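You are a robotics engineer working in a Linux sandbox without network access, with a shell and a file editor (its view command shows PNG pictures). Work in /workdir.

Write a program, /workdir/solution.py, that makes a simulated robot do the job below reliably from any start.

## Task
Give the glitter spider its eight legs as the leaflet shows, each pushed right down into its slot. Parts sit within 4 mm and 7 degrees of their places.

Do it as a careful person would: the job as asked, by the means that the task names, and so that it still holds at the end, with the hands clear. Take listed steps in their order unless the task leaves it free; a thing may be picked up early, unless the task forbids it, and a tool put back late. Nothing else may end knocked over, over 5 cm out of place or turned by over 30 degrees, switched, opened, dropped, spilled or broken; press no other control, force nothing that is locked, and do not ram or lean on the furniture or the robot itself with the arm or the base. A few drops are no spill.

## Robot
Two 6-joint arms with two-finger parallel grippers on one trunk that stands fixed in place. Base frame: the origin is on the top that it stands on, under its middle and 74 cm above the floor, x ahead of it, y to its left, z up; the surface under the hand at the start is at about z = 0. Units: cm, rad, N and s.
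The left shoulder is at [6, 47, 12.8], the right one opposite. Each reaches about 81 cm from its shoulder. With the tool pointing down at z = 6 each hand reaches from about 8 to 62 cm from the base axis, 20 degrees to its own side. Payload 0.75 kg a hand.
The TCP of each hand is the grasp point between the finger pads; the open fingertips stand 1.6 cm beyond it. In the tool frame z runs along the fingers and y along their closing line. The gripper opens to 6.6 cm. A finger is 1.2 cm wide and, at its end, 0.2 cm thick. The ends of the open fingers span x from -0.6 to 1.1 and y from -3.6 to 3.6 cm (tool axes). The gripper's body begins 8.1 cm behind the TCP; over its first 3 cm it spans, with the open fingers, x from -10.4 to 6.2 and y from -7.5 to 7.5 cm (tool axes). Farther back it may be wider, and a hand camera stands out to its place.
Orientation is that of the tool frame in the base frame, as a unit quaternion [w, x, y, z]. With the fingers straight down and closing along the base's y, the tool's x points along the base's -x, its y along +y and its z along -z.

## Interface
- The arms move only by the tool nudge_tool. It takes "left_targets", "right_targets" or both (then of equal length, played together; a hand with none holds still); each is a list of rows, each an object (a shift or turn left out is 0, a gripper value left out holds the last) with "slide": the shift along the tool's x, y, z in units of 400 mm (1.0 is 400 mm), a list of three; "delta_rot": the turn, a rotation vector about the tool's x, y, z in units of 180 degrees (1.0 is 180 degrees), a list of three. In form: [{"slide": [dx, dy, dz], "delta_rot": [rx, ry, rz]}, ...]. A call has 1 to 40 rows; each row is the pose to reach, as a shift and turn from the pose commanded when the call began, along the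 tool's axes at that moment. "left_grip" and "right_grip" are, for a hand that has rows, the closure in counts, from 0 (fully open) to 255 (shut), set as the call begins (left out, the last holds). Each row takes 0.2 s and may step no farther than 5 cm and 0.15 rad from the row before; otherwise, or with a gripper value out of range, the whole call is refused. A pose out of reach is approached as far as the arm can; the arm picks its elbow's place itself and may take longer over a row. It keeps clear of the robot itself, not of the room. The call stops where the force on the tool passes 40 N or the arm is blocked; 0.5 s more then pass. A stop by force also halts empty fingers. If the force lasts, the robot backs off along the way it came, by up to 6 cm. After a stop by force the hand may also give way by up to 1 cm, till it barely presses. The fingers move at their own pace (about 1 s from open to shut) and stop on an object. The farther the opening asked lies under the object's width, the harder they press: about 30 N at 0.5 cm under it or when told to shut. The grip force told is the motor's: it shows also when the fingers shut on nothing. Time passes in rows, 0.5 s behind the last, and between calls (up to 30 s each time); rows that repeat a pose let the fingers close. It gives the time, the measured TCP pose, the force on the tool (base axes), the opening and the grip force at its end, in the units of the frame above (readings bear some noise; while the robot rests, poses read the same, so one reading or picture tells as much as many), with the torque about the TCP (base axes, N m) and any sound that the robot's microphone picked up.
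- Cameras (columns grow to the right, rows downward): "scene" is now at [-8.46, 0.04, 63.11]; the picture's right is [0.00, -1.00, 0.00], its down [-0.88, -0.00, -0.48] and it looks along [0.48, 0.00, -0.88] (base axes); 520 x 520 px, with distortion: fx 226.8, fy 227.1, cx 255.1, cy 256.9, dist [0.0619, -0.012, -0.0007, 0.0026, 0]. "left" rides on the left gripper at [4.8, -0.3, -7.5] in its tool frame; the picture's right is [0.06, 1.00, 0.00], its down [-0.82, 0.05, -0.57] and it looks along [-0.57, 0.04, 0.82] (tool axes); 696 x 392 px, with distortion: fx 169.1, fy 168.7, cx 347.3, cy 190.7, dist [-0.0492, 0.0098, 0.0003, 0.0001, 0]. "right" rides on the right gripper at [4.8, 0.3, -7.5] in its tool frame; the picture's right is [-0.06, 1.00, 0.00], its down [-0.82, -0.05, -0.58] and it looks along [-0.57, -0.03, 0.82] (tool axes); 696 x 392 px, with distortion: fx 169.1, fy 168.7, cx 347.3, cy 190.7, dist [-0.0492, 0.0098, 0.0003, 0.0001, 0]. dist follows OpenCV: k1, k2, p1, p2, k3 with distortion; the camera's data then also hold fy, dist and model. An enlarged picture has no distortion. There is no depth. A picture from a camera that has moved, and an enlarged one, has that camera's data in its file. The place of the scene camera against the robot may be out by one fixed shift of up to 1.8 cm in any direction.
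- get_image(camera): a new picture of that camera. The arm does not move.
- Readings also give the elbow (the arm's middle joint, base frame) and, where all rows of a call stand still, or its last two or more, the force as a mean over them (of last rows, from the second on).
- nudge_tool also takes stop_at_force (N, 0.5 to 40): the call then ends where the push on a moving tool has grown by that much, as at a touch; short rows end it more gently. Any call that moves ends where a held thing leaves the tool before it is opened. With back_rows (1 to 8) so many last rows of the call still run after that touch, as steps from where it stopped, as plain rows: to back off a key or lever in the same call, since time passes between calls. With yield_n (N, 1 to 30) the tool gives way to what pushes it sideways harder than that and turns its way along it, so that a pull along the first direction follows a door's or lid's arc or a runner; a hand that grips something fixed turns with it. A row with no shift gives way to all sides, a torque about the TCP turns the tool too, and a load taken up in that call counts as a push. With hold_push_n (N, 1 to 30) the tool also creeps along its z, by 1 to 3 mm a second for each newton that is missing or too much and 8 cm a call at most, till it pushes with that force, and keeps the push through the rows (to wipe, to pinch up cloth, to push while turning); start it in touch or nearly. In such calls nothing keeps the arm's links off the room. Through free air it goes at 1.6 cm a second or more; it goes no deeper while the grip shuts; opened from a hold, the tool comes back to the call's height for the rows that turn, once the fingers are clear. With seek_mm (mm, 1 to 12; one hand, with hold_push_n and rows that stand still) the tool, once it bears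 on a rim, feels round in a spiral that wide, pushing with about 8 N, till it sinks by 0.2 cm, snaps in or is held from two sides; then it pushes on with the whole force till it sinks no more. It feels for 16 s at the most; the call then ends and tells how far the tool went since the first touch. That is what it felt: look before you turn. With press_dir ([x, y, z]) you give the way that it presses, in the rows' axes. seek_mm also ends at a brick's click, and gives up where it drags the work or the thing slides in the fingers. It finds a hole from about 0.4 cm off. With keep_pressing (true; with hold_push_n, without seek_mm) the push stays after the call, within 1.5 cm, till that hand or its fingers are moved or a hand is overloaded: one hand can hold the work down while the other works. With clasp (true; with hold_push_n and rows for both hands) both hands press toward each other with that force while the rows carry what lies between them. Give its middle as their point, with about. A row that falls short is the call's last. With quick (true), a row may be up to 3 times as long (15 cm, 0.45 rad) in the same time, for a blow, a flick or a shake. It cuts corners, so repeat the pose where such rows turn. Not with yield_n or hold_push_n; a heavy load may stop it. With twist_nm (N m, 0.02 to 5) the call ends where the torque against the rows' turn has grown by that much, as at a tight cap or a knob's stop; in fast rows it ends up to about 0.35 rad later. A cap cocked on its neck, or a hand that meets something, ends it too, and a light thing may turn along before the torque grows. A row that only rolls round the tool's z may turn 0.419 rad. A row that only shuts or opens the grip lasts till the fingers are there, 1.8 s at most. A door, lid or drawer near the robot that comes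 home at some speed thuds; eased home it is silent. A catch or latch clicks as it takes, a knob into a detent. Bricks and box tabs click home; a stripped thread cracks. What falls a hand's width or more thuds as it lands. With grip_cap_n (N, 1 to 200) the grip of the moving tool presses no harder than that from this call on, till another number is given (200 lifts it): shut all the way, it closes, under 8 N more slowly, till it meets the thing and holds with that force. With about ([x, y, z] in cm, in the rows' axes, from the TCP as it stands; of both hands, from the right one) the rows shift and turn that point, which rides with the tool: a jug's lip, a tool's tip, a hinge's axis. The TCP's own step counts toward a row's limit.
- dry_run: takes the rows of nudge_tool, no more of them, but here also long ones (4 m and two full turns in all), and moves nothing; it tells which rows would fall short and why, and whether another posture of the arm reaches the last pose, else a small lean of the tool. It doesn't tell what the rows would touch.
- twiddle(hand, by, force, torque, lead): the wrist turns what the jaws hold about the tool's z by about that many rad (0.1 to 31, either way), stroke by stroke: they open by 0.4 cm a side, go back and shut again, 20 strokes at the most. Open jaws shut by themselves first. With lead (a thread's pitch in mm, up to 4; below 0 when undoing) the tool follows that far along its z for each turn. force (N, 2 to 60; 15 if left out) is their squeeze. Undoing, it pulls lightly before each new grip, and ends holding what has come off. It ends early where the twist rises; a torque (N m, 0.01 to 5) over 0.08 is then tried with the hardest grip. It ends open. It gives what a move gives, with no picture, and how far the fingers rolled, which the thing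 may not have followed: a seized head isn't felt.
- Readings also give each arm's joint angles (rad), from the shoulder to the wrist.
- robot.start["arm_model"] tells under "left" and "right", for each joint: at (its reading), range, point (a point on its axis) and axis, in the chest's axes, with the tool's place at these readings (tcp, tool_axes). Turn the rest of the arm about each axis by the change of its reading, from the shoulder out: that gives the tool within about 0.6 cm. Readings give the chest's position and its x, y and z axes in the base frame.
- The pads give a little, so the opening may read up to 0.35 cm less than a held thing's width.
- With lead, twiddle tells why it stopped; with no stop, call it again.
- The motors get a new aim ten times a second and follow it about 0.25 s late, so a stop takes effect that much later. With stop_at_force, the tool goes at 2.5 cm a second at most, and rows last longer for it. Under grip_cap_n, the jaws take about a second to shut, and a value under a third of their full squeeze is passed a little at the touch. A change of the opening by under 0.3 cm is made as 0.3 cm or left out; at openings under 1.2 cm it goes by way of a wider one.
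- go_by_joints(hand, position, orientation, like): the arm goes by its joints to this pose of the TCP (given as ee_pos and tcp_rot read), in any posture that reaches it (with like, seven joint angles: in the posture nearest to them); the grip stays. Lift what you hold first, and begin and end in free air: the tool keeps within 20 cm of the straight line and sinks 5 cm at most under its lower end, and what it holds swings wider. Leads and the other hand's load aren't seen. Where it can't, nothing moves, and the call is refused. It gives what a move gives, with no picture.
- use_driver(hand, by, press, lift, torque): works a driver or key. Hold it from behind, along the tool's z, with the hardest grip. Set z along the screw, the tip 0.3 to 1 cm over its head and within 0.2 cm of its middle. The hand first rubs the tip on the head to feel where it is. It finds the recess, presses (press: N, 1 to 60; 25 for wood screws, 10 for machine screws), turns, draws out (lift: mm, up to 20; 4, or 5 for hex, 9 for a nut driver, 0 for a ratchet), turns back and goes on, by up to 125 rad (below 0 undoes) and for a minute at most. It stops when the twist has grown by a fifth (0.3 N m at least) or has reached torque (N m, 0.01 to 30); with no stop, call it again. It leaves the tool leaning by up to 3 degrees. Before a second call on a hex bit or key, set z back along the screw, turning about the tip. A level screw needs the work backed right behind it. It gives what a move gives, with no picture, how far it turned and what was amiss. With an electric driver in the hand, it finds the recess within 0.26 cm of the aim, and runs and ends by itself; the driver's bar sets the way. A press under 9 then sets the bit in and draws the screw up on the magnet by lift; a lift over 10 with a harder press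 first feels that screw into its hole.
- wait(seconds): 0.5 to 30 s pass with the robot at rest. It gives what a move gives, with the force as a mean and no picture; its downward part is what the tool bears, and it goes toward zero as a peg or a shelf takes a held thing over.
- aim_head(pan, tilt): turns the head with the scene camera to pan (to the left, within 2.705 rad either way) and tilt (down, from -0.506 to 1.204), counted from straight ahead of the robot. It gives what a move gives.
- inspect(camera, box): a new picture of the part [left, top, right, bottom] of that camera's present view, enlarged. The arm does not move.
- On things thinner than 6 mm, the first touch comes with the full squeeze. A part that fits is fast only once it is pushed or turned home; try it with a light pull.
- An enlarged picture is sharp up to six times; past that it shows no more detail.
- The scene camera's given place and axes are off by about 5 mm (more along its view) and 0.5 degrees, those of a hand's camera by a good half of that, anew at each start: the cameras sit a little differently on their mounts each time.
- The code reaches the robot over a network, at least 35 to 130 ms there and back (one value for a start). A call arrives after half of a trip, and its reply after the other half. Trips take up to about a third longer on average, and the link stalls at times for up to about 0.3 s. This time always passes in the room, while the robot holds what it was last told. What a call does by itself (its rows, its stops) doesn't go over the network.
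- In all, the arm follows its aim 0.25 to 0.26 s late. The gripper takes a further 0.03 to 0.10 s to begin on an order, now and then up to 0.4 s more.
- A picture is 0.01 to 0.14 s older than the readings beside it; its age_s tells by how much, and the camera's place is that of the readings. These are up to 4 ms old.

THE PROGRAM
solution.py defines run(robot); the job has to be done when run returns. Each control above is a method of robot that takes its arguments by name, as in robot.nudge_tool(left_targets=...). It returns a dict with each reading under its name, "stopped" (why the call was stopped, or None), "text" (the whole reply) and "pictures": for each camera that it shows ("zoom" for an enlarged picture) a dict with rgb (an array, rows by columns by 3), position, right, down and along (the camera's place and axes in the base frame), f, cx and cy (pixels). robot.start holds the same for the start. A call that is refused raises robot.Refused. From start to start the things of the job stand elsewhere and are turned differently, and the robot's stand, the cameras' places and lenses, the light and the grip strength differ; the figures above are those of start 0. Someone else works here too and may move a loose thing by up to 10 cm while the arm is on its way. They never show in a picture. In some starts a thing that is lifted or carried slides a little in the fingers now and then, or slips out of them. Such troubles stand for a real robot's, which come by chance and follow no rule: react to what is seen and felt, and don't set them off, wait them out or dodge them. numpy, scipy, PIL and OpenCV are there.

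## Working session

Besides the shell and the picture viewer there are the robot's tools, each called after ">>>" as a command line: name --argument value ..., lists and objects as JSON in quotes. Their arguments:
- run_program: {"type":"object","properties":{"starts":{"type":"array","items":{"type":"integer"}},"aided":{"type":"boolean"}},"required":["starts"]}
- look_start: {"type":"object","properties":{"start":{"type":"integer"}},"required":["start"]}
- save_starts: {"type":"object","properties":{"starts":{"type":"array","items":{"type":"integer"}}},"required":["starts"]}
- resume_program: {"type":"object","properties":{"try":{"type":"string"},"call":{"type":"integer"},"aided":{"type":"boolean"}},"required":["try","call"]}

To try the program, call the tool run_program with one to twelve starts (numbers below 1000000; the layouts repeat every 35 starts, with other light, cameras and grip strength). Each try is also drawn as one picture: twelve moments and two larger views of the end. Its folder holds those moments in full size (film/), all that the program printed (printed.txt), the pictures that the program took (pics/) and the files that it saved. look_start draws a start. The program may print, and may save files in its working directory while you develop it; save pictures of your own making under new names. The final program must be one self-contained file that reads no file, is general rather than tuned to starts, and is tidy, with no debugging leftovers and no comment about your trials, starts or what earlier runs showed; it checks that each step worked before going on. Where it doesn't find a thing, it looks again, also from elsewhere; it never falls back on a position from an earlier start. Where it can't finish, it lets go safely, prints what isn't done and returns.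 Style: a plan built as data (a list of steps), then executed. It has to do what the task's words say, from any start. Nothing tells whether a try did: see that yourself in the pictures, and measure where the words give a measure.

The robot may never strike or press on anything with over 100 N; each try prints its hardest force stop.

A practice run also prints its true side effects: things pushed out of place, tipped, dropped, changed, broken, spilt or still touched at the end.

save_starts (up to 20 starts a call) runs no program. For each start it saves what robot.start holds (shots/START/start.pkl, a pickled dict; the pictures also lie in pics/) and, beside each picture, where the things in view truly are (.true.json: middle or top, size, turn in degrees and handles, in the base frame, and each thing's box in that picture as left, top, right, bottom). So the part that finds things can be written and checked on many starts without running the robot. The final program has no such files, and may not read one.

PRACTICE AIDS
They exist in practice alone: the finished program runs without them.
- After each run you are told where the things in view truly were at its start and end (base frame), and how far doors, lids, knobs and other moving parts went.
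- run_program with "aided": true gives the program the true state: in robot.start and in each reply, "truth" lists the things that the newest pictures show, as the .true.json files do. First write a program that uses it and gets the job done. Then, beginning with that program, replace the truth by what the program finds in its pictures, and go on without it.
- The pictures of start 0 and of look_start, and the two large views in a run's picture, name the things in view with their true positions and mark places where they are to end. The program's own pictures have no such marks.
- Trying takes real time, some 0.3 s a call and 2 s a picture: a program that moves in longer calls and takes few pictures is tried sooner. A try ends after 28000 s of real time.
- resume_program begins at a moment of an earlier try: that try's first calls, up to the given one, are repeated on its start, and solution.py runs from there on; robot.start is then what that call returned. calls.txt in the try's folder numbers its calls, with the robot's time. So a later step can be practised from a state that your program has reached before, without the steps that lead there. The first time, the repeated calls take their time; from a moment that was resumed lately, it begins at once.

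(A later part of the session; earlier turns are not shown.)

```bash
cd /workdir && wc -l src/*.py && cat src/build.py
```

```text
  122 src/1_kit.py
  368 src/2_see.py
  114 src/3_room.py
  187 src/4_arm.py
  356 src/5_job.py
    8 src/build.py
   32 src/dbg.py
 1187 total
import glob,sys
fs=sorted(glob.glob('/workdir/src/[0-9]_*.py')); final='final' in sys.argv
if not final: fs.insert(1,'/workdir/src/dbg.py')
s=''.join(open(f).read() for f in fs)
if final: s=''.join(l for l in s.splitlines(True) if not l.rstrip().endswith('#dbg'))
for f in sys.argv[1:]:
    if f.endswith('.py'): s+='\n'+open(f).read()
open('/workdir/solution.py','w').write(s); compile(s,'solution.py','exec'); print(len(s.splitlines()),'lines')
```

```bash
cd /workdir && cat src/1_kit.py src/2_see.py
```

```text
"""Gives the glitter spider its eight legs, in the order of the leaflet.

The scene camera finds the body and the legs. The body is slid to where both arms can work on it,
and each arm learns its own errors by looking at the slots. Each leg is then drawn from its board,
steered into its slot by the hand's camera, pushed home and checked. Units: cm, rad, N.
"""
import itertools
from collections import namedtuple

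import cv2
import numpy as np
from scipy.optimize import least_squares
from scipy.spatial.transform import Rotation

DEG = np.pi / 180

# ---------------------------------------------------------------------------------------- the kit

# Body frame: the middle of the slotted top, x toward the head.
BODY_TOP, BODY_RADIUS = 3.0, 4.7
SLOT_RING, SLOT_LENGTH, SLOT_WIDTH = 3.03, 1.7, 0.9
HEAD, HEAD_RADIUS = np.array([6.35, 0, -0.8]), 2.25
TAIL, TAIL_RADIUS = np.array([-8.7, 0, 0.5]), 4.4

# Each slot's bearing from the head and the leg that the leaflet gives it: long is purple, short orange.
Slot = namedtuple("Slot", "name bearing kind")
SLOTS = [Slot(f"{row} {side}", sign * bearing * DEG, kind)
         for row, bearing, kind in (("rear", 140, "long"), ("third", 107, "short"),
                                    ("second", 73, "short"), ("front", 40, "long"))
         for side, sign in (("left", 1), ("right", -1))]

# Leg frame: on the tab's axis at the underside of the collar, x toward the foot, z up.
LEG_THICKNESS, TAB_DEPTH, BOARD_TOP = 0.8, 2.0, 4.2
ROOT = [(-.98, .9), (-.98, 0), (-.8, 0), (-.8, -1.8), (-.7, -2), (.7, -2), (.8, -1.8), (.8, 0), (1.2, 0), (1.2, .9)]
OUTLINE = {
    "long": np.array(ROOT + [(.96, .9), (2.04, 4.39), (4.94, 6.75), (8.29, 3.28), (10.82, -2.72), (11.1, -2.96),
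                             (11.5, -2.85), (11.55, -2.45), (9.31, 3.89), (5.51, 8.41), (5.17, 8.6), (4.78, 8.59),
                             (4.4, 8.32), (.76, 5.22), (-.7, .9)]),
    "short": np.array(ROOT + [(.99, .9), (1.84, 3.13), (3.95, 4.59), (6.5, 2.24), (8.45, -2.75), (8.72, -2.97),
                              (9.1, -2.9), (9.17, -2.46), (7.56, 2.86), (4.55, 6.2), (4.18, 6.39), (3.75, 6.34),
                              (3.41, 6.09), (.61, 4.05), (-.7, .9)]),
}
SPINE = {"long": np.array([(0, .45), (1.4, 4.8), (4.97, 7.7), (8.8, 3.6), (11.1, -2.4)]),
         "short": np.array([(0, .45), (1.22, 3.6), (3.98, 5.5), (7.03, 2.55), (8.75, -2.4)])}

# A leg somewhere in the room.
Leg = namedtuple("Leg", "kind pose")


# ------------------------------------------------------------------------------------------ poses

def pose(rotation=np.eye(3), position=(0, 0, 0)):
    matrix = np.eye(4)
    matrix[:3, :3], matrix[:3, 3] = rotation, position
    return matrix


def level(x=0.0, y=0.0, z=0.0, yaw=0.0):
    c, s = np.cos(yaw), np.sin(yaw)
    return pose([[c, -s, 0], [s, c, 0], [0, 0, 1]], (x, y, z))


def from_twist(twist):
    """The pose with this shift (three numbers) and rotation vector (three more)."""
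    return pose(Rotation.from_rotvec(twist[3:]).as_matrix(), twist[:3])


def inverse(frame):
    return pose(frame[:3, :3].T, -frame[:3, :3].T @ frame[:3, 3])


def offset(frame, other):
    """The twist that leads from one pose to the other, in the axes of the first."""
    between = inverse(frame) @ other
    return np.r_[between[:3, 3], Rotation.from_matrix(between[:3, :3]).as_rotvec()]


def place(frame, points):
    return np.asarray(points, float) @ frame[:3, :3].T + frame[:3, 3]


def heading(frame):
    return np.arctan2(frame[1, 0], frame[0, 0])


def wrap(angle):
    return (angle + np.pi) % (2 * np.pi) - np.pi


def raised(frame, height):
    return level(z=height) @ frame


def hand(x, y, z, yaw):
    """A tool that points down, with its camera looking along the yaw."""
    return level(x, y, z, yaw) @ np.diag([-1.0, 1, -1, 1])


def seat(slot):
    """A seated leg's pose in the body frame."""
    return level(yaw=slot.bearing) @ level(SLOT_RING)


def upright(profile, y=0.0):
    """Points (x, z) of a leg's side view as points of the leg frame."""
    return np.c_[profile[:, 0], np.full(len(profile), y), profile[:, 1]]


def ring(radius, bearings, z=0.0):
    return np.c_[radius * np.cos(bearings), radius * np.sin(bearings), np.full(len(bearings), z)]


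def corners(middle, half):
    return np.array(middle) + np.array(list(itertools.product((-1, 1), repeat=3))) * half


def along(line, count):
    """Evenly spaced points on a polyline."""
    run = np.r_[0, np.cumsum(np.linalg.norm(np.diff(line, axis=0), axis=1))]
    return np.stack([np.interp(np.linspace(0, run[-1], count), run, column) for column in line.T], 1)


# --------------------------------------------------------------------------------------- pictures

def ramp(value, low, high):
    return np.clip((value - low) / (high - low), 0, 1)


def shade(rgb, name):
    """How much (0 to 1) white-balanced colours look "long" or "short" (a leg's), "plain" (neither) or "dark"."""
    r, g, b = rgb[..., 0], rgb[..., 1], rgb[..., 2]
    if name == "long":
        return ramp((b - g) / (b + g + 12), .10, .22) * ramp((r - g) / (r + g + 12), 0, .06)
    if name == "short":
        return ramp((r - g) / (r + g + 12), .19, .27) * ramp((r - b) / (r + b + 12), .42, .55)
    plain = (1 - shade(rgb, "long")) * (1 - shade(rgb, "short"))
    return plain * ramp(rgb.mean(-1), 95, 70) if name == "dark" else plain


def sample(image, pixels):
    pixels = np.float32(pixels)
    return cv2.remap(image, pixels[..., 0], pixels[..., 1], cv2.INTER_LINEAR, borderMode=cv2.BORDER_REPLICATE)


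class View:
    """A picture with its camera's lens and pose."""

    def __init__(self, picture, gain=1.0):
        self.rgb = np.float32(picture["rgb"] * np.float32(gain))
        self.size = np.array(self.rgb.shape[1::-1])
        self.focal = np.array([picture["f"], picture.get("fy", picture["f"])])
        self.centre = np.array([picture["cx"], picture["cy"]])
        self.lens = np.zeros(5) if picture.get("dist") is None else np.array(picture["dist"], float)
        u, _, v = np.linalg.svd(np.array([picture["right"], picture["down"], picture["along"]], float).T)
        self.pose = pose(u @ v, picture["position"])
        self.shades = {}

    def pixels(self, points):
        local = place(inverse(self.pose), points)
        depth = np.maximum(local[..., 2], 1e-3)
        x, y = local[..., 0] / depth, local[..., 1] / depth
        k1, k2, p1, p2, k3 = self.lens
        r2 = np.minimum(x * x + y * y, 8)
        swell = 1 + r2 * (k1 + r2 * (k2 + r2 * k3))
        return np.stack([x * swell + 2 * p1 * x * y + p2 * (r2 + 2 * x * x),
                         y * swell + 2 * p2 * x * y + p1 * (r2 + 2 * y * y)], -1) * self.focal + self.centre

    def holds(self, pixels, margin=0.0):
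        return ((pixels >= margin) & (pixels <= self.size - 1 - margin)).all(-1)

    def shade(self, name):
        if name not in self.shades:
            self.shades[name] = np.float32(shade(cv2.GaussianBlur(self.rgb, (0, 0), 0.8), name))
        return self.shades[name]

    def layer(self, name, cells, cell):
        """A shade on a level grid of cells; "hole" is what is narrow and much darker than its surroundings."""
        pixels = self.pixels(cells)
        if name != "hole":
            return sample(self.shade(name), pixels) * self.holds(pixels)
        grey = sample(self.rgb.mean(2), pixels) + 5
        surroundings = cv2.morphologyEx(grey, cv2.MORPH_CLOSE, np.ones((2 * int(.8 / cell) + 1,) * 2))
        return np.float32(ramp(grey / surroundings, .75, .55)) * self.layer("plain", cells, cell)

    def box(self, points, margin=0):
        pixels = self.pixels(points)
        low = np.clip(pixels.min(0) - margin, 0, self.size - 20)
        return [int(value) for value in (*low, *np.clip(pixels.max(0) + margin, low + 20, self.size))]

    def white_balance(self):
        """The gains that turn the table a neutral grey."""
        pixels = self.pixels(grid((8, 42), (-16, 16), 1.0))
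        shown = self.holds(pixels)
        colours = sample(self.rgb, pixels)[shown] if shown.sum() > 100 else self.rgb.reshape(-1, 3)
        light = colours.sum(1)
        return 160 / np.median(colours[light >= np.median(light)], 0)


def grid(xs, ys, cell):
    x, y = np.meshgrid(np.arange(xs[0], xs[1], cell), np.arange(ys[0], ys[1], cell), indexing="ij")
    return np.stack([x, y, 0 * x], -1)


# ---------------------------------------------------------------------------------- coarse search

def scan(views, marks, stances, xs, ys, cell, most=1):
    """The best (score, pose) of a thing that may stand in any of the stances anywhere over xs by ys.

    Marks are (points of the thing, shade, weight): each should show that shade, or not, if the weight is negative.
    """
    pad = int(max(np.linalg.norm(points, axis=1).max() for points, _, _ in marks) / cell) + 2
    cells = grid((xs[0] - pad * cell, xs[1] + pad * cell), (ys[0] - pad * cell, ys[1] + pad * cell), cell)
    rows, columns = cells.shape[0] - 2 * pad, cells.shape[1] - 2 * pad
    layers = {}

    def layer(name, storey):
        if (name, storey) not in layers:
            layers[name, storey] = np.max([view.layer(name, cells + [0, 0, storey * cell], cell) for view in views], 0)
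        return layers[name, storey]

    best, which = np.full((rows, columns), -9, np.float32), np.zeros((rows, columns), int)
    for index, stance in enumerate(stances):
        score = np.zeros((rows, columns), np.float32)
        for points, name, weight in marks:
            for i, j, storey in np.rint(place(stance, points) / cell).astype(int):
                score += np.float32(weight / len(points)) * layer(name, storey)[pad + i:, pad + j:][:rows, :columns]
        score = cv2.GaussianBlur(score, (0, 0), 0.8)
        which[score > best] = index
        np.maximum(best, score, out=best)
    found = []
    for _ in range(most):
        i, j = np.unravel_index(best.argmax(), best.shape)
        found.append((float(best[i, j]), level(*cells[pad + i, pad + j]) @ stances[which[i, j]]))
        cv2.circle(best, (int(j), int(i)), int(2 / cell), -9, -1)
    return found


def leg_marks(kind):
    """The leg's colour along its middle, out to its tips, and not beyond them; another leg may hide a part."""
    spine, foot = upright(along(SPINE[kind], 24)), SPINE[kind][-1]
    tips = np.array([(-.7, .3), (.9, .3), foot, SPINE[kind][2] + (0, .5)])
    beyond = np.array([(-1.7, 0), (-1.4, -.6), foot + (.7, -1.2), foot + (1.3, -.6)])
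    return [(spine, kind, 0.7), (upright(tips), kind, 0.3), (upright(beyond), kind, -0.3),
            (spine[::2], "short" if kind == "long" else "long", 0.35)]


def body_marks(fitted):
    """The free slots in the top between the dark head and tail, and the legs that are in."""
    bearings = np.array([slot.bearing for slot in SLOTS if slot not in fitted])
    between = np.array([0, 56, 90, 123, 180, -56, -90, -123]) * DEG
    round_about = np.arange(6) * 60 * DEG
    share = 0.6 / len(SLOTS)
    marks = [(HEAD + ring(1.0, round_about), "dark", 0.2), (TAIL + ring(1.6, round_about, 2.6), "dark", 0.2),
             (np.r_[ring(3.6, between), ring(1.0, round_about)], "hole", -0.7)]
    if len(bearings):
        marks.append((np.r_[ring(SLOT_RING - .4, bearings), ring(SLOT_RING + .4, bearings)], "hole",
                      share * len(bearings)))
    return marks + [(place(seat(slot), upright(along(SPINE[slot.kind], 10))), slot.kind, share) for slot in fitted]


# ----------------------------------------------------------------------------------- fits to edges

# Points of a model's edges, where the picture has them, the edges' normals there, and which were found.
Edges = namedtuple("Edges", "points pixels normals found")
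Fit = namedtuple("Fit", "pose count share")


def behind_leg(kind, eye, points):
    """Which points a leg hides from the eye, all in the leg's frame."""
    outline, ray = OUTLINE[kind], points - eye
    across = np.where(np.abs(ray[:, 1]) < 1e-9, 1e-9, ray[:, 1])
    faces = (np.array([[-1], [1]]) * (LEG_THICKNESS / 2 - .01) - eye[1]) / across
    enter = np.maximum(faces.min(0), 0)[:, None]
    leave = np.minimum(faces.max(0), 1 - .06 / np.linalg.norm(ray, axis=1))[:, None]
    side, start = np.roll(outline, -1, 0) - outline, outline - eye[[0, 2]]
    cross = ray[:, [0]] * side[:, 1] - ray[:, [2]] * side[:, 0]
    cross = np.where(np.abs(cross) < 1e-12, 1e-12, cross)
    on_ray = (start[:, 0] * side[:, 1] - start[:, 1] * side[:, 0]) / cross
    on_side = (start[:, 0] * ray[:, [2]] - start[:, 1] * ray[:, [0]]) / cross
    meets = (on_side >= 0) & (on_side < 1)
    pierced = (meets & (on_ray > enter) & (on_ray < leave)).any(1)
    ends_inside = (meets & (on_ray > leave)).sum(1) % 2 == 1
    return (enter < leave)[:, 0] & (pierced | ends_inside)


def in_sight(view, points, legs):
    clear = np.ones(len(points), bool)
    for leg in legs:
        to_leg = inverse(leg.pose)
        clear &= ~behind_leg(leg.kind, place(to_leg, view.pose[:3, 3]), place(to_leg, points))
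    return clear


def cross_sections(view, frame, points, tangents, outward, length):
    """The picture's colours on short lines across a model's edges, from inside to outside."""
    pixels = view.pixels(place(frame, points))
    tangent = view.pixels(place(frame, points + .01 * tangents)) - pixels
    tangent /= np.linalg.norm(tangent, axis=1)[:, None] + 1e-12
    normals = np.c_[-tangent[:, 1], tangent[:, 0]]
    normals[((view.pixels(place(frame, points + .01 * outward)) - pixels) * normals).sum(1) < 0] *= -1
    steps = np.arange(-length, length + .01, .25)
    lines = pixels[:, None] + steps[None, :, None] * normals[:, None]
    colours = sum(sample(view.rgb, lines + k * tangent[:, None]) for k in (-1, 0, 1)) / 3
    return pixels, normals, steps, colours


def peaks(steps, contrast, merit):
    """For each line the place of the best edge, to a fraction of a pixel, with its index and its contrast."""
    index = np.arange(len(merit)), merit.argmax(1)
    near = np.abs(steps - steps[index[1]][:, None]) < 1.5
    weight = np.maximum(contrast - .35 * contrast[index][:, None], 0) * near + 1e-9
    return (weight * steps).sum(1) / weight.sum(1), index, contrast[index]


def body_edges(fitted, held=()):
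    """Measures the rims of the free slots and of the top, where no fitted or held leg is in the way."""
    points, tangents = [], []
    slot_corners = np.array([[-1, -1, 0], [1, -1, 0], [1, 1, 0], [-1, 1, 0]]) * [SLOT_LENGTH / 2, SLOT_WIDTH / 2, 0]
    for slot in SLOTS:
        rim = place(seat(slot), slot_corners)
        for a, b, count in zip(rim, np.roll(rim, -1, 0), (10, 6, 10, 6)) if slot not in fitted else ():
            points += [a + part * (b - a) for part in np.linspace(.12, .88, count)]
            tangents += [(b - a) / np.linalg.norm(b - a)] * count
    bearings = np.r_[32:150:3, 212:330:3] * DEG
    on_rim = np.arange(len(points) + len(bearings)) >= len(points)
    points = np.array(points + list(ring(BODY_RADIUS, bearings)))
    tangents = np.array(tangents + list(ring(1, bearings + np.pi / 2)))
    inward = np.cross([0, 0, 1], tangents)

    def measure(view, frame, reach):
        keep = view.holds(view.pixels(place(frame, points)), reach + 2)
        for aside in (.08, -.12):
            keep &= in_sight(view, place(frame, points + aside * inward), seated_legs(frame, fitted) + list(held))
        if not keep.any():
            return None
        pixels, normals, steps, colours = cross_sections(view, frame, points[keep], tangents[keep], inward[keep],
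                                                         reach + 1)
        grey = np.log(colours.mean(2) + 30)
        contrast = grey[:, :-4] - grey[:, 4:]
        contrast = np.where(on_rim[keep, None], np.abs(contrast), contrast)
        shift, _, strength = peaks(steps[2:-2], contrast, contrast * np.exp(-.5 * (steps[2:-2] / reach) ** 2))
        return Edges(points[keep], pixels + shift[:, None] * normals, normals, strength > .045)

    return measure


def leg_contour(kind, eye):
    """Points on a leg's edges as seen from the eye: their tangents, outward ways and whether they bound its colour.

    A face that is seen at a flat angle mirrors its surroundings, so there the crease before it is taken instead.
    """
    outline, half = OUTLINE[kind], LEG_THICKNESS / 2
    sides = np.roll(outline, -1, 0) - outline
    lengths = np.linalg.norm(sides, axis=1)
    normals = np.c_[sides[:, 1], -sides[:, 0]] / lengths[:, None]
    facing = ((eye[[0, 2]] - outline) * normals).sum(1) > 0
    distances = np.linalg.norm(eye[[0, 2]] - outline - sides / 2, axis=1)
    rows = []
    for i, (corner, (dx, dz), (nx, nz)) in enumerate(zip(outline, sides, normals)):
        for y in (-half, half):
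            slant = (eye[1] * np.sign(y) - half) / distances[i]
            if (slant > .2) != facing[i] and lengths[i] > .3:
                count = max(1, int(lengths[i] / (.125 if i < len(ROOT) else .25)))
                outward = (nx, np.sign(y), nz) if not 0 < slant <= .2 else (0, np.sign(y), 0)
                for part in ((np.arange(count) + .5) / count * (lengths[i] - .16) + .08) / lengths[i]:
                    rows.append((corner[0] + part * dx, y, corner[1] + part * dz, -nz, 0, nx, *outward,
                                 not .01 < slant <= .2))
        bounds = facing[i] != facing[i - 1]
        if bounds or (facing[i] and normals[i] @ normals[i - 1] < .6):
            ox, oz = normals[i] + normals[i - 1]
            rows += [(corner[0], y, corner[1], 0, 1, 0, ox, 0, oz, bounds) for y in np.linspace(-.26, .26, 7)]
    rows = np.array(rows, float)
    return rows[:, :3], rows[:, 3:6], rows[:, 6:9], rows[:, 9] > 0


def leg_edges(kind, bare_tab=False, others=()):
    """Measures a leg's edges; those of its colourless tab only if that is out of any slot.

    Others are legs that may hide it, posed in its own frame.
    """

    def measure(view, frame, reach):
        eye = place(inverse(frame), view.pose[:3, 3])
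        points, tangents, outward, bounds = leg_contour(kind, eye)
        on_tab = (points[:, 0] < 3) & (points[:, 2] < -.03)
        on_seam = (points[:, 0] < 3) & (np.abs(points[:, 2]) <= .03)
        keep = ~behind_leg(kind, eye, points) & (bare_tab | ~(on_tab | on_seam))
        keep &= view.holds(view.pixels(place(frame, points)), reach + 3)
        keep &= in_sight(view, place(frame, points), [Leg(leg.kind, frame @ leg.pose) for leg in others])
        if not keep.any():
            return None
        on_tab, on_seam, bounds = on_tab[keep], on_seam[keep], (bounds & ~on_tab & ~on_seam)[keep]
        pixels, normals, steps, colours = cross_sections(view, frame, points[keep], tangents[keep], outward[keep],
                                                         reach + 2.5)
        contrast, steps = np.linalg.norm(colours[:, 12:-8] - colours[:, 8:-12], axis=2), steps[10:-10]
        tint = shade(colours, kind)
        inner, outer = tint[:, :-20], tint[:, 20:]
        gate = np.select([bounds[:, None], on_seam[:, None], on_tab[:, None]],
                         [inner * (1 - outer), np.abs(inner - outer), (1 - inner) * (1 - outer)], inner)
        shift, index, strength = peaks(steps, contrast, contrast * gate * np.exp(-.7 * (steps / reach) ** 2))
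        found = (gate[index] > .4) & (strength > 6) & (bounds | on_seam | (reach < 5))
        return Edges(points[keep], pixels + shift[:, None] * normals, normals, found)

    return measure


def seat_edges(slot, fitted):
    """Measures the leg in this slot, among the other fitted ones."""
    return leg_edges(slot.kind, others=seated_legs(inverse(seat(slot)), [other for other in fitted if other != slot]))


def spider_edges(fitted):
    """Measures the body and its fitted legs as one thing."""
    parts = [(body_edges(fitted), np.eye(4))] + [(seat_edges(slot, fitted), seat(slot)) for slot in fitted]

    def measure(view, frame, reach):
        seen = [edges._replace(points=place(where, edges.points)) for part, where in parts
                for edges in [part(view, frame @ where, reach)] if edges is not None]
        return Edges(*map(np.concatenate, zip(*seen))) if seen else None

    return measure


def fit(measure, views, guess, spread, reaches=(16, 10, 6, 4, 2.5, 2.5)):
    """Moves a model from the guess, which may be out by about the spread (a twist), till its edges match."""
    frame, stiffness = guess, np.diag(1 / np.square(spread))
    for reach in reaches:
        seen = [(view, edges) for view in views for edges in [measure(view, frame, reach)] if edges is not None]
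        if not seen:
            return Fit(guess, 0, 0.0)
        found = np.concatenate([edges.found for _, edges in seen])

        def misses(trial):
            return np.concatenate([((edges.pixels - view.pixels(place(trial, edges.points))) * edges.normals).sum(1)
                                   for view, edges in seen])

        for narrowing in (2, 3.5, 5, 6.5):
            miss = misses(frame)
            slopes = np.stack([(miss - misses(frame @ from_twist(axis * 1e-4))) / 1e-4 for axis in np.eye(6)], 1)
            weight = found / (1 + (miss * narrowing / reach) ** 2) / (.24 * reach) ** 2
            frame = frame @ from_twist(np.linalg.solve(slopes.T @ (slopes * weight[:, None]) + stiffness,
                                                       slopes.T @ (weight * miss) - stiffness @ offset(guess, frame)))
    matched = found & (np.abs(misses(frame)) < 0.9)
    return Fit(frame, int(matched.sum()), float(matched.mean()))


def best_fit(measure, views, guesses, *arguments):
    return max((fit(measure, views, guess, *arguments) for guess in guesses), key=lambda match: match.count)


# ----------------------------------------------------------------------------------------- finders

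def best_view(views, point):
    return min(views, key=lambda view: np.abs(view.pixels(point) / view.size - .5).max())


def find_legs(views, xs, ys, known):
    """The legs that stand in a board, the clearest first, but for the known ones."""
    stances = [level(z=BOARD_TOP, yaw=yaw) for yaw in np.arange(0, 360, 3) * DEG]
    candidates = []
    for kind in OUTLINE:
        for score, guess in scan(views, leg_marks(kind), stances, xs, ys, .25, most=14):
            view = best_view(views, place(guess, (4, 0, 3)))
            if score > .6:
                match = fit(leg_edges(kind), [view], guess, (1, 1, .2, .01, .01, .2), (8, 5, 3, 2.5))
                candidates.append((match, kind, view))
    legs = []
    for match, kind, view in sorted(candidates, key=lambda candidate: -candidate[0].share):
        spine = place(match.pose, upright(along(SPINE[kind], 20)))
        eye = view.pose[:3, 3]
        unclaimed = in_sight(view, eye + 2 * (spine - eye), [leg for leg in known + legs if leg.kind == kind])
        if match.share > .45 and match.count > 40 and unclaimed.mean() > .55:
            legs.append(Leg(kind, match.pose))
    return legs


def find_body(views, xs, ys, fitted, heights=(BODY_TOP,), yaws=np.arange(0, 360, 5) * DEG, cell=.25):
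    stances = [level(z=z, yaw=yaw) for z in heights for yaw in yaws]
    return scan(views, body_marks(fitted), stances, xs, ys, cell)[0]


def around(frame, doubt):
    """The ranges of x and of y within the doubt of a pose."""
    return [(middle - doubt, middle + doubt) for middle in frame[:2, 3]]


def seated_legs(body, slots):
    return [Leg(slot.kind, body @ seat(slot)) for slot in slots]
```

```bash
cd /workdir && cat src/3_room.py src/4_arm.py src/dbg.py
```

```text
# ----------------------------------------------------------------------------------- room to work

SIDES = {"left": 1, "right": -1}
LEG_HOLD = hand(1.0, 0, 3.3, 0)  # the tool on a leg's thigh, in the leg's frame
EASY_REACH, EASY_ROLL = 55.5, 172 * DEG
MAST_FOOT = 6.0
MAST_CLEARANCE = 19.0  # of the body's middle, so that a hand over any slot stays off the camera's mast


def shoulder(side):
    return np.array([6.0, 47.0 * SIDES[side]])


def bearing_from(side, xy):
    away = xy - shoulder(side)
    return np.arctan2(away[..., 1], away[..., 0])


def arm_margin(side, xy, yaw):
    """How far (about cm) a hand that points down at this place and yaw is from the ends of its reach and its roll."""
    roll = np.abs(wrap(yaw - bearing_from(side, xy)))
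    return np.minimum(EASY_REACH - np.linalg.norm(xy - shoulder(side), axis=-1), (EASY_ROLL - roll) / (4 * DEG))


def nearer_side(frame):
    return "left" if frame[1, 3] > 0 else "right"


def carried(spots, point):
    """Where a point of the body lies, for each spot (x, y, yaw) of the body."""
    c, s = np.cos(spots[:, 2]), np.sin(spots[:, 2])
    return spots[:, :2] + np.c_[c * point[0] - s * point[1], s * point[0] + c * point[1]]


def spot_of(frame):
    return np.array([frame[0, 3], frame[1, 3], heading(frame)])


def discs(slots):
    """The spider with legs in these slots as (middle, radius) of balls in the body frame."""
    balls = [(HEAD, HEAD_RADIUS), (TAIL, TAIL_RADIUS), (np.array([0, 0, -1.0]), BODY_RADIUS)]
    return balls + [(point, 0.5) for slot in slots for point in place(seat(slot), upright(along(SPINE[slot.kind], 12)))]


class Table:
    """How far each place on the table is from anything but the spider."""

    XS, YS, CELL = (-4, 60), (-44, 44), 0.25

    def __init__(self, views, body, fitted):
        cells = grid(self.XS, self.YS, self.CELL)
        taken = np.zeros(cells.shape[:2], bool)
        for view in views:
            pixels = view.pixels(cells)
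            colour = cv2.GaussianBlur(sample(cv2.GaussianBlur(view.rgb, (0, 0), 1), pixels), (0, 0), 0.8)
            grey = colour.mean(2)
            lines = grey < .88 * cv2.morphologyEx(grey, cv2.MORPH_CLOSE, np.ones((7, 7)))
            taken |= view.holds(pixels, 8) & (lines | (grey < 50) | (np.ptp(colour, axis=2) > .25 * grey + 8))
        eye = views[0].pose[:3, 3]
        rays = (cells - eye) / np.linalg.norm(cells - eye, axis=2, keepdims=True)
        for middle, radius in discs(fitted):
            middle = place(body, middle)
            taken &= np.linalg.norm(np.cross(rays, middle - eye), axis=2) > radius + 1.2
            taken &= np.linalg.norm(cells[..., :2] - middle[:2], axis=2) > radius + 1.0
        _, labels, stats, _ = cv2.connectedComponentsWithStats(np.uint8(taken))
        taken &= stats[labels, cv2.CC_STAT_AREA] > 30
        taken |= np.linalg.norm(cells, axis=2) < MAST_FOOT
        self.gaps = cv2.distanceTransform(np.uint8(~taken), cv2.DIST_L2, 5) * self.CELL

    def gap(self, xy):
        index = np.rint((xy - (self.XS[0], self.YS[0])) / self.CELL).astype(int)
        index = np.clip(index, 0, np.array(self.gaps.shape) - 1)
        return self.gaps[index[..., 0], index[..., 1]]

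    def clearance(self, spots, slots):
        return np.min([self.gap(carried(spots, middle)) - radius for middle, radius in discs(slots)], 0)


def share_out(spots, slots, legs):
    """The best way to share slots of one kind between the arms, given each arm's legs: the margins and the sides."""
    supply = {side: sum(leg.kind == slots[0].kind and nearer_side(leg.pose) == side for leg in legs) for side in SIDES}
    ways = list(itertools.product(SIDES, repeat=len(slots)))
    lacks = [sum(max(0, way.count(side) - supply[side]) for side in SIDES) for way in ways]
    ways = [way for way, lack in zip(ways, lacks) if lack == min(lacks)]
    margin = {(side, slot): arm_margin(side, carried(spots, (seat(slot) @ LEG_HOLD)[:2, 3]), spots[:, 2] + slot.bearing)
              for side in SIDES for slot in slots}
    margins = np.array([[margin[side, slot] for side, slot in zip(way, slots)] for way in ways])
    worth = margins.min(1) + 0.01 * margins.mean(1)
    return worth.max(0), [ways[index] for index in worth.argmax(0)]


def ease(spots, table, empty, legs):
    """The least margin, of room and of reach, that the rest of the job has with the body at each spot."""
    margins = [table.clearance(spots, SLOTS), np.linalg.norm(spots[:, :2], axis=1) - MAST_CLEARANCE]
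    for kind in OUTLINE:
        slots = [slot for slot in empty if slot.kind == kind]
        if slots:
            margins.append(share_out(spots, slots, legs)[0])
    return np.min(margins, 0)


def better_spots(here, table, fitted, legs):
    """Spots with more ease to which the body can slide straight, the best first."""
    empty = [slot for slot in SLOTS if slot not in fitted]
    spots = np.array(list(itertools.product(np.arange(16, 36, .5), np.arange(-14, 14.1, .5),
                                            here[2] + np.arange(-60, 61, 7.5) * DEG)))
    gain = np.minimum(ease(spots, table, empty, legs), 3.5) - ease(here[None], table, empty, legs)
    worth = gain - .03 * np.linalg.norm(spots[:, :2] - here[:2], axis=1) - .01 * np.abs(spots[:, 2] - here[2]) / DEG
    least = min(table.clearance(here[None], fitted)[0] - .3, 1.0)
    for index in np.argsort(-worth)[:3000]:
        if gain[index] > 0.7 and table.clearance(np.linspace(here, spots[index], 30), fitted).min() >= least:
            yield spots[index]


# -------------------------------------------------------------------------------------- the robot

class Setback(Exception):
    """A step did not go as planned: the hands draw back, and it is tried again from a new look."""


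class Link:
    """The robot, with its latest readings."""

    def __init__(self, robot):
        self.robot, self.state = robot, robot.start

    def call(self, control, **arguments):
        try:
            reply = getattr(self.robot, control)(**arguments)
        except self.robot.Refused as refusal:
            raise Setback(f"{control} was refused: {refusal}") from None
        if "left_ee_pos" in reply:
            self.state = reply
        dbg_call(control, arguments, reply)  #dbg
        return reply


class SceneCamera:
    def __init__(self, link):
        self.link, self.shift, self.whole, self.gain = link, np.zeros(3), None, 1.0

    def aim(self, pan, tilt):
        self.link.call("aim_head", pan=pan, tilt=tilt)
        self.whole = View(self.link.call("get_image", camera="scene")["pictures"]["scene"])
        self.gain = self.whole.white_balance()

    def look(self, points):
        reply = self.link.call("inspect", camera="scene", box=self.whole.box(points - self.shift))
        view = View(reply["pictures"]["zoom"], self.gain)
        view.pose[:3, 3] += self.shift
        return view


class Arm:
    """An arm whose true pose is its read one, corrected for its joints' zeros and its hand's mount."""

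    JOINTS = [0, 1, 3, 4, 5, 6]
    STRETCH, WRIST, SHOULDER_HEIGHT = 60.0, 20.0, 12.8

    def __init__(self, link, side):
        self.link, self.side, self.sign = link, side, SIDES[side]
        self.model = link.robot.start["arm_model"][side]
        self.camera = View(link.robot.start["pictures"][side])
        self.gain = self.camera.white_balance()
        self.mount = inverse(self.reading()) @ self.camera.pose
        self.errors = np.zeros(12)
        self.load = None  # a Leg, posed in the tool's frame

    def sense(self, name):
        return np.array(self.link.state[f"{self.side}_{name}"])

    def reading(self):
        w, x, y, z = self.sense("tcp_rot")
        return pose(Rotation.from_quat([x, y, z, w]).as_matrix(), self.sense("ee_pos"))

    def forward(self, angles):
        frame = level(z=self.SHOULDER_HEIGHT)
        for j in self.JOINTS:
            axis, point = np.array(self.model["axis"][j]), np.array(self.model["point"][j])
            turn = Rotation.from_rotvec(axis / np.linalg.norm(axis) * (angles[j] - self.model["at"][j])).as_matrix()
            frame = frame @ pose(turn, point - turn @ point)
        u, _, v = np.linalg.svd(np.array(self.model["tool_axes"]).T)
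        return frame @ pose(u @ v, self.model["tcp"])

    def roll_at(self, frame, near=0.0):
        """About the last joint's angle at a pose, within half a turn of near."""
        roll = self.sign * (heading(frame) + np.pi - bearing_from(self.side, frame[:2, 3]))
        return near + wrap(roll - near)

    def solve(self, target, roll):
        angles = np.array([-self.sign * bearing_from(self.side, target[:2, 3]), .2, 0, 1.2, 0, 1.7, roll])
        scale = np.array([1, 1, 1, 20, 20, 20])
        for _ in range(12):
            frame = self.forward(angles)
            miss = offset(frame, target) * scale
            if np.abs(miss).max() < 1e-3:
                break
            slopes = np.stack([offset(frame, self.forward(angles + np.eye(7)[j] * 1e-5)) * scale / 1e-5
                               for j in self.JOINTS], 1)
            change = np.linalg.solve(slopes.T @ slopes + .01 * np.eye(6), slopes.T @ miss)
            angles[self.JOINTS] += change * min(1, .5 / np.abs(change).max())
        return angles

    def correction(self, angles, errors):
        """The true pose of the fingers in the frame of the read one."""
        zeros = np.insert(errors[:6], 2, 0)
        return inverse(self.forward(angles)) @ self.forward(angles + zeros)

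    def tool(self):
        return self.reading() @ self.correction(self.sense("joint angles"), self.errors)

    def held(self):
        return [Leg(self.load.kind, self.tool() @ self.load.pose)] if self.load else []

    def learn(self, sightings, body):
        """Finds the errors from sightings (reading, joint angles, the body seen from the camera); returns the body."""
        noise = np.array([.06, .06, .06, .004, .004, .003])
        likely = np.array([.012, .012, .012, .04, .04, .05, .2, .2, .2, .004, .004, .004, 1.5, 1.5, .012])

        def moved(guess):
            return body @ level(guess[12], guess[13], 0, guess[14])

        def misses(guess):
            seen = [reading @ self.correction(angles, guess) @ from_twist(guess[6:12]) @ self.mount @ sight
                    for reading, angles, sight in sightings]
            return np.concatenate([offset(moved(guess), frame) / noise for frame in seen] + [guess / likely])

        solution = least_squares(misses, np.r_[self.errors, 0, 0, 0])
        self.errors = solution.x[:12]
        return moved(solution.x), float(np.sqrt(np.mean(solution.fun ** 2)))

    def look(self, points):
        self.camera.pose = self.tool() @ from_twist(self.errors[6:]) @ self.mount
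        reply = self.link.call("inspect", camera=self.side, box=self.camera.box(points, 3))
        view = View(reply["pictures"]["zoom"], self.gain)
        view.pose = self.camera.pose
        return view

    def within_reach(self, target):
        """The target, drawn toward the shoulder as far as the arm needs."""
        away = target[:2, 3] - shoulder(self.side)
        distance = np.linalg.norm(away)
        most = np.sqrt(self.STRETCH ** 2 - (target[2, 3] + self.WRIST - self.SHOULDER_HEIGHT) ** 2) - .7
        return level(*(away / distance * min(0, most - distance))) @ target

    def path(self, target, pace):
        """Rows to a true pose: straight, with the last joint kept inside its range."""
        start, roll = self.reading(), self.sense("joint angles")[6]
        end_roll, limit = self.roll_at(target), self.model["range"][6][1] - .5 * DEG
        if abs(self.roll_at(target, roll) - roll) < 25 * DEG and abs(self.roll_at(target, roll)) < limit + 12 * DEG:
            end_roll = self.roll_at(target, roll)
        angles = self.solve(target, end_roll) - np.insert(self.errors[:6], 2, 0)
        end = target @ inverse(self.correction(angles, self.errors))
        excess = angles[6] - np.clip(angles[6], -limit, limit)
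        end = end @ level(yaw=self.sign * excess)

        def split(frame, near):
            tilt = offset(hand(*frame[:3, 3], heading(frame) + np.pi), frame)[3:]
            return np.r_[frame[:3, 3], self.roll_at(frame, near), tilt]

        first, last = split(start, roll), split(end, angles[6])
        for count in itertools.count(max(1, int(np.ceil(np.linalg.norm(last[:3] - first[:3]) / pace)))):
            poses = [hand(*at[:3], bearing_from(self.side, at[:2]) + self.sign * at[3])
                     @ from_twist(np.r_[0, 0, 0, at[4:]]) for at in np.linspace(first, last, count + 1)]
            if count > abs(last[3] - first[3]) and all(np.linalg.norm(offset(a, b)[3:]) < .13
                                                       for a, b in zip(poses, poses[1:])):
                return [offset(start, frame) for frame in poses[1:]]

    def send(self, rows, **options):
        options[f"{self.side}_targets"] = [{"slide": [float(value) for value in row[:3] / 40],
                                            "delta_rot": [float(value) for value in row[3:] / np.pi]} for row in rows]
        stopped = self.link.call("nudge_tool", **options)["stopped"]
        if stopped:
            raise Setback(f"the {self.side} arm was stopped: {stopped}")

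    def move(self, target, pace=3.0, **options):
        rows = self.path(target, pace)
        while len(rows) > 39:
            self.send(rows[:min(40, len(rows) // 2)], **options)
            rows = self.path(target, pace)
        self.send(rows + rows[-1:], **options)

    def shift(self, way, turn=(0, 0, 0), pace=0.25):
        """Moves the command by this much along the base's axes, wherever the tool has got to."""
        to_tool = self.tool()[:3, :3].T
        count = int(np.ceil(max(np.linalg.norm(way) / pace, np.linalg.norm(turn) / .1, 1)))
        rows = list(np.linspace(0, np.r_[to_tool @ way, to_tool @ turn], count + 1)[1:])
        self.send(rows + rows[-1:])

    def settle(self, target, tolerance):
        for _ in range(4):
            if np.abs(offset(self.tool(), target)[:3]).max() < tolerance:
                break
            self.move(target)

    def grip(self, width):
        """Sets the opening; returns what it has become."""
        self.send([np.zeros(6)], **{f"{self.side}_grip": int(round(255 * (1 - width / 6.6)))})
        return float(self.sense("width"))


import json as _json, time as _time, pickle as _pickle
U = np.array([10, 10, 10, 57.3, 57.3, 57.3])
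np.set_printoptions(precision=1, suppress=True, linewidth=200)
_D = {"n": 0, "log": None, "truth": None, "t": _time.time(), "clock": 0, "job": None}
_F = open("dbg.txt", "w")
def dbg(*a):
    print(f"[{_D['n']}]", *[round(float(x), 2) if isinstance(x, (float, np.floating)) else x for x in a], flush=True, file=_F)
def dbg_call(control, arguments, reply):
    _D["n"] += 1
    if _D["log"] is None: _D["log"] = open("log.jsonl", "w")
    if reply.get("truth") and arguments.get("camera") == "scene":
        _D["last"] = reply["truth"]
    r = {k: v for k, v in reply.items() if k not in ("pictures", "text", "truth") and "times; it" not in k}
    t = reply.get("text", "")
    extra = [l for l in t.split("\n") if l and (":" not in l or not l.startswith(("left_", "right_", "chest", "head", "clock", "left joints", "right joints")))]
    if extra and control == "nudge_tool": dbg("TEXT", " | ".join(extra)[:260])
    job, st = _D["job"], None
    if job and control == "inspect":
        st = {"body": job.body, "fitted": [SLOTS.index(s) for s in job.fitted], "shift": job.scene.shift, "gain": job.scene.gain}
        arm = job.arms.get(arguments["camera"])
        if arm:
            st.update(gain=arm.gain, cam=arm.camera.pose, tool=arm.tool(), errors=arm.errors, load=arm.load and [arm.load.kind, arm.load.pose])
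    _D["log"].write(_json.dumps({"n": _D["n"], "wall": round(_time.time() - _D["t"], 1), "name": control, "args": {a: (b[-1] if "targets" in a else b) for a, b in arguments.items()}, "r": r, "truth": reply.get("truth"), "st": st}, default=lambda o: np.asarray(o).tolist()) + "\n"); _D["log"].flush()
def dbg_survey(job):
    s = ""
    for t in _D.get("last") or []:
        if "body" in t["name"]:
            a = (t["yaw"] - 90) * DEG
            s = f"true {np.array(t['centre'][:2]) + 2.15 * np.array([np.cos(a), np.sin(a)])} {wrap(a) / DEG:.0f}"
    dbg("survey", spot_of(job.body) * [1, 1, 57.3], s, "shift", job.scene.shift, " ".join(f"{l.kind[0]}({l.pose[0,3]:.0f},{l.pose[1,3]:.0f},{heading(l.pose)/DEG:.0f})" for l in job.legs), f"t={_time.time()-_D['t']:.0f}")
```

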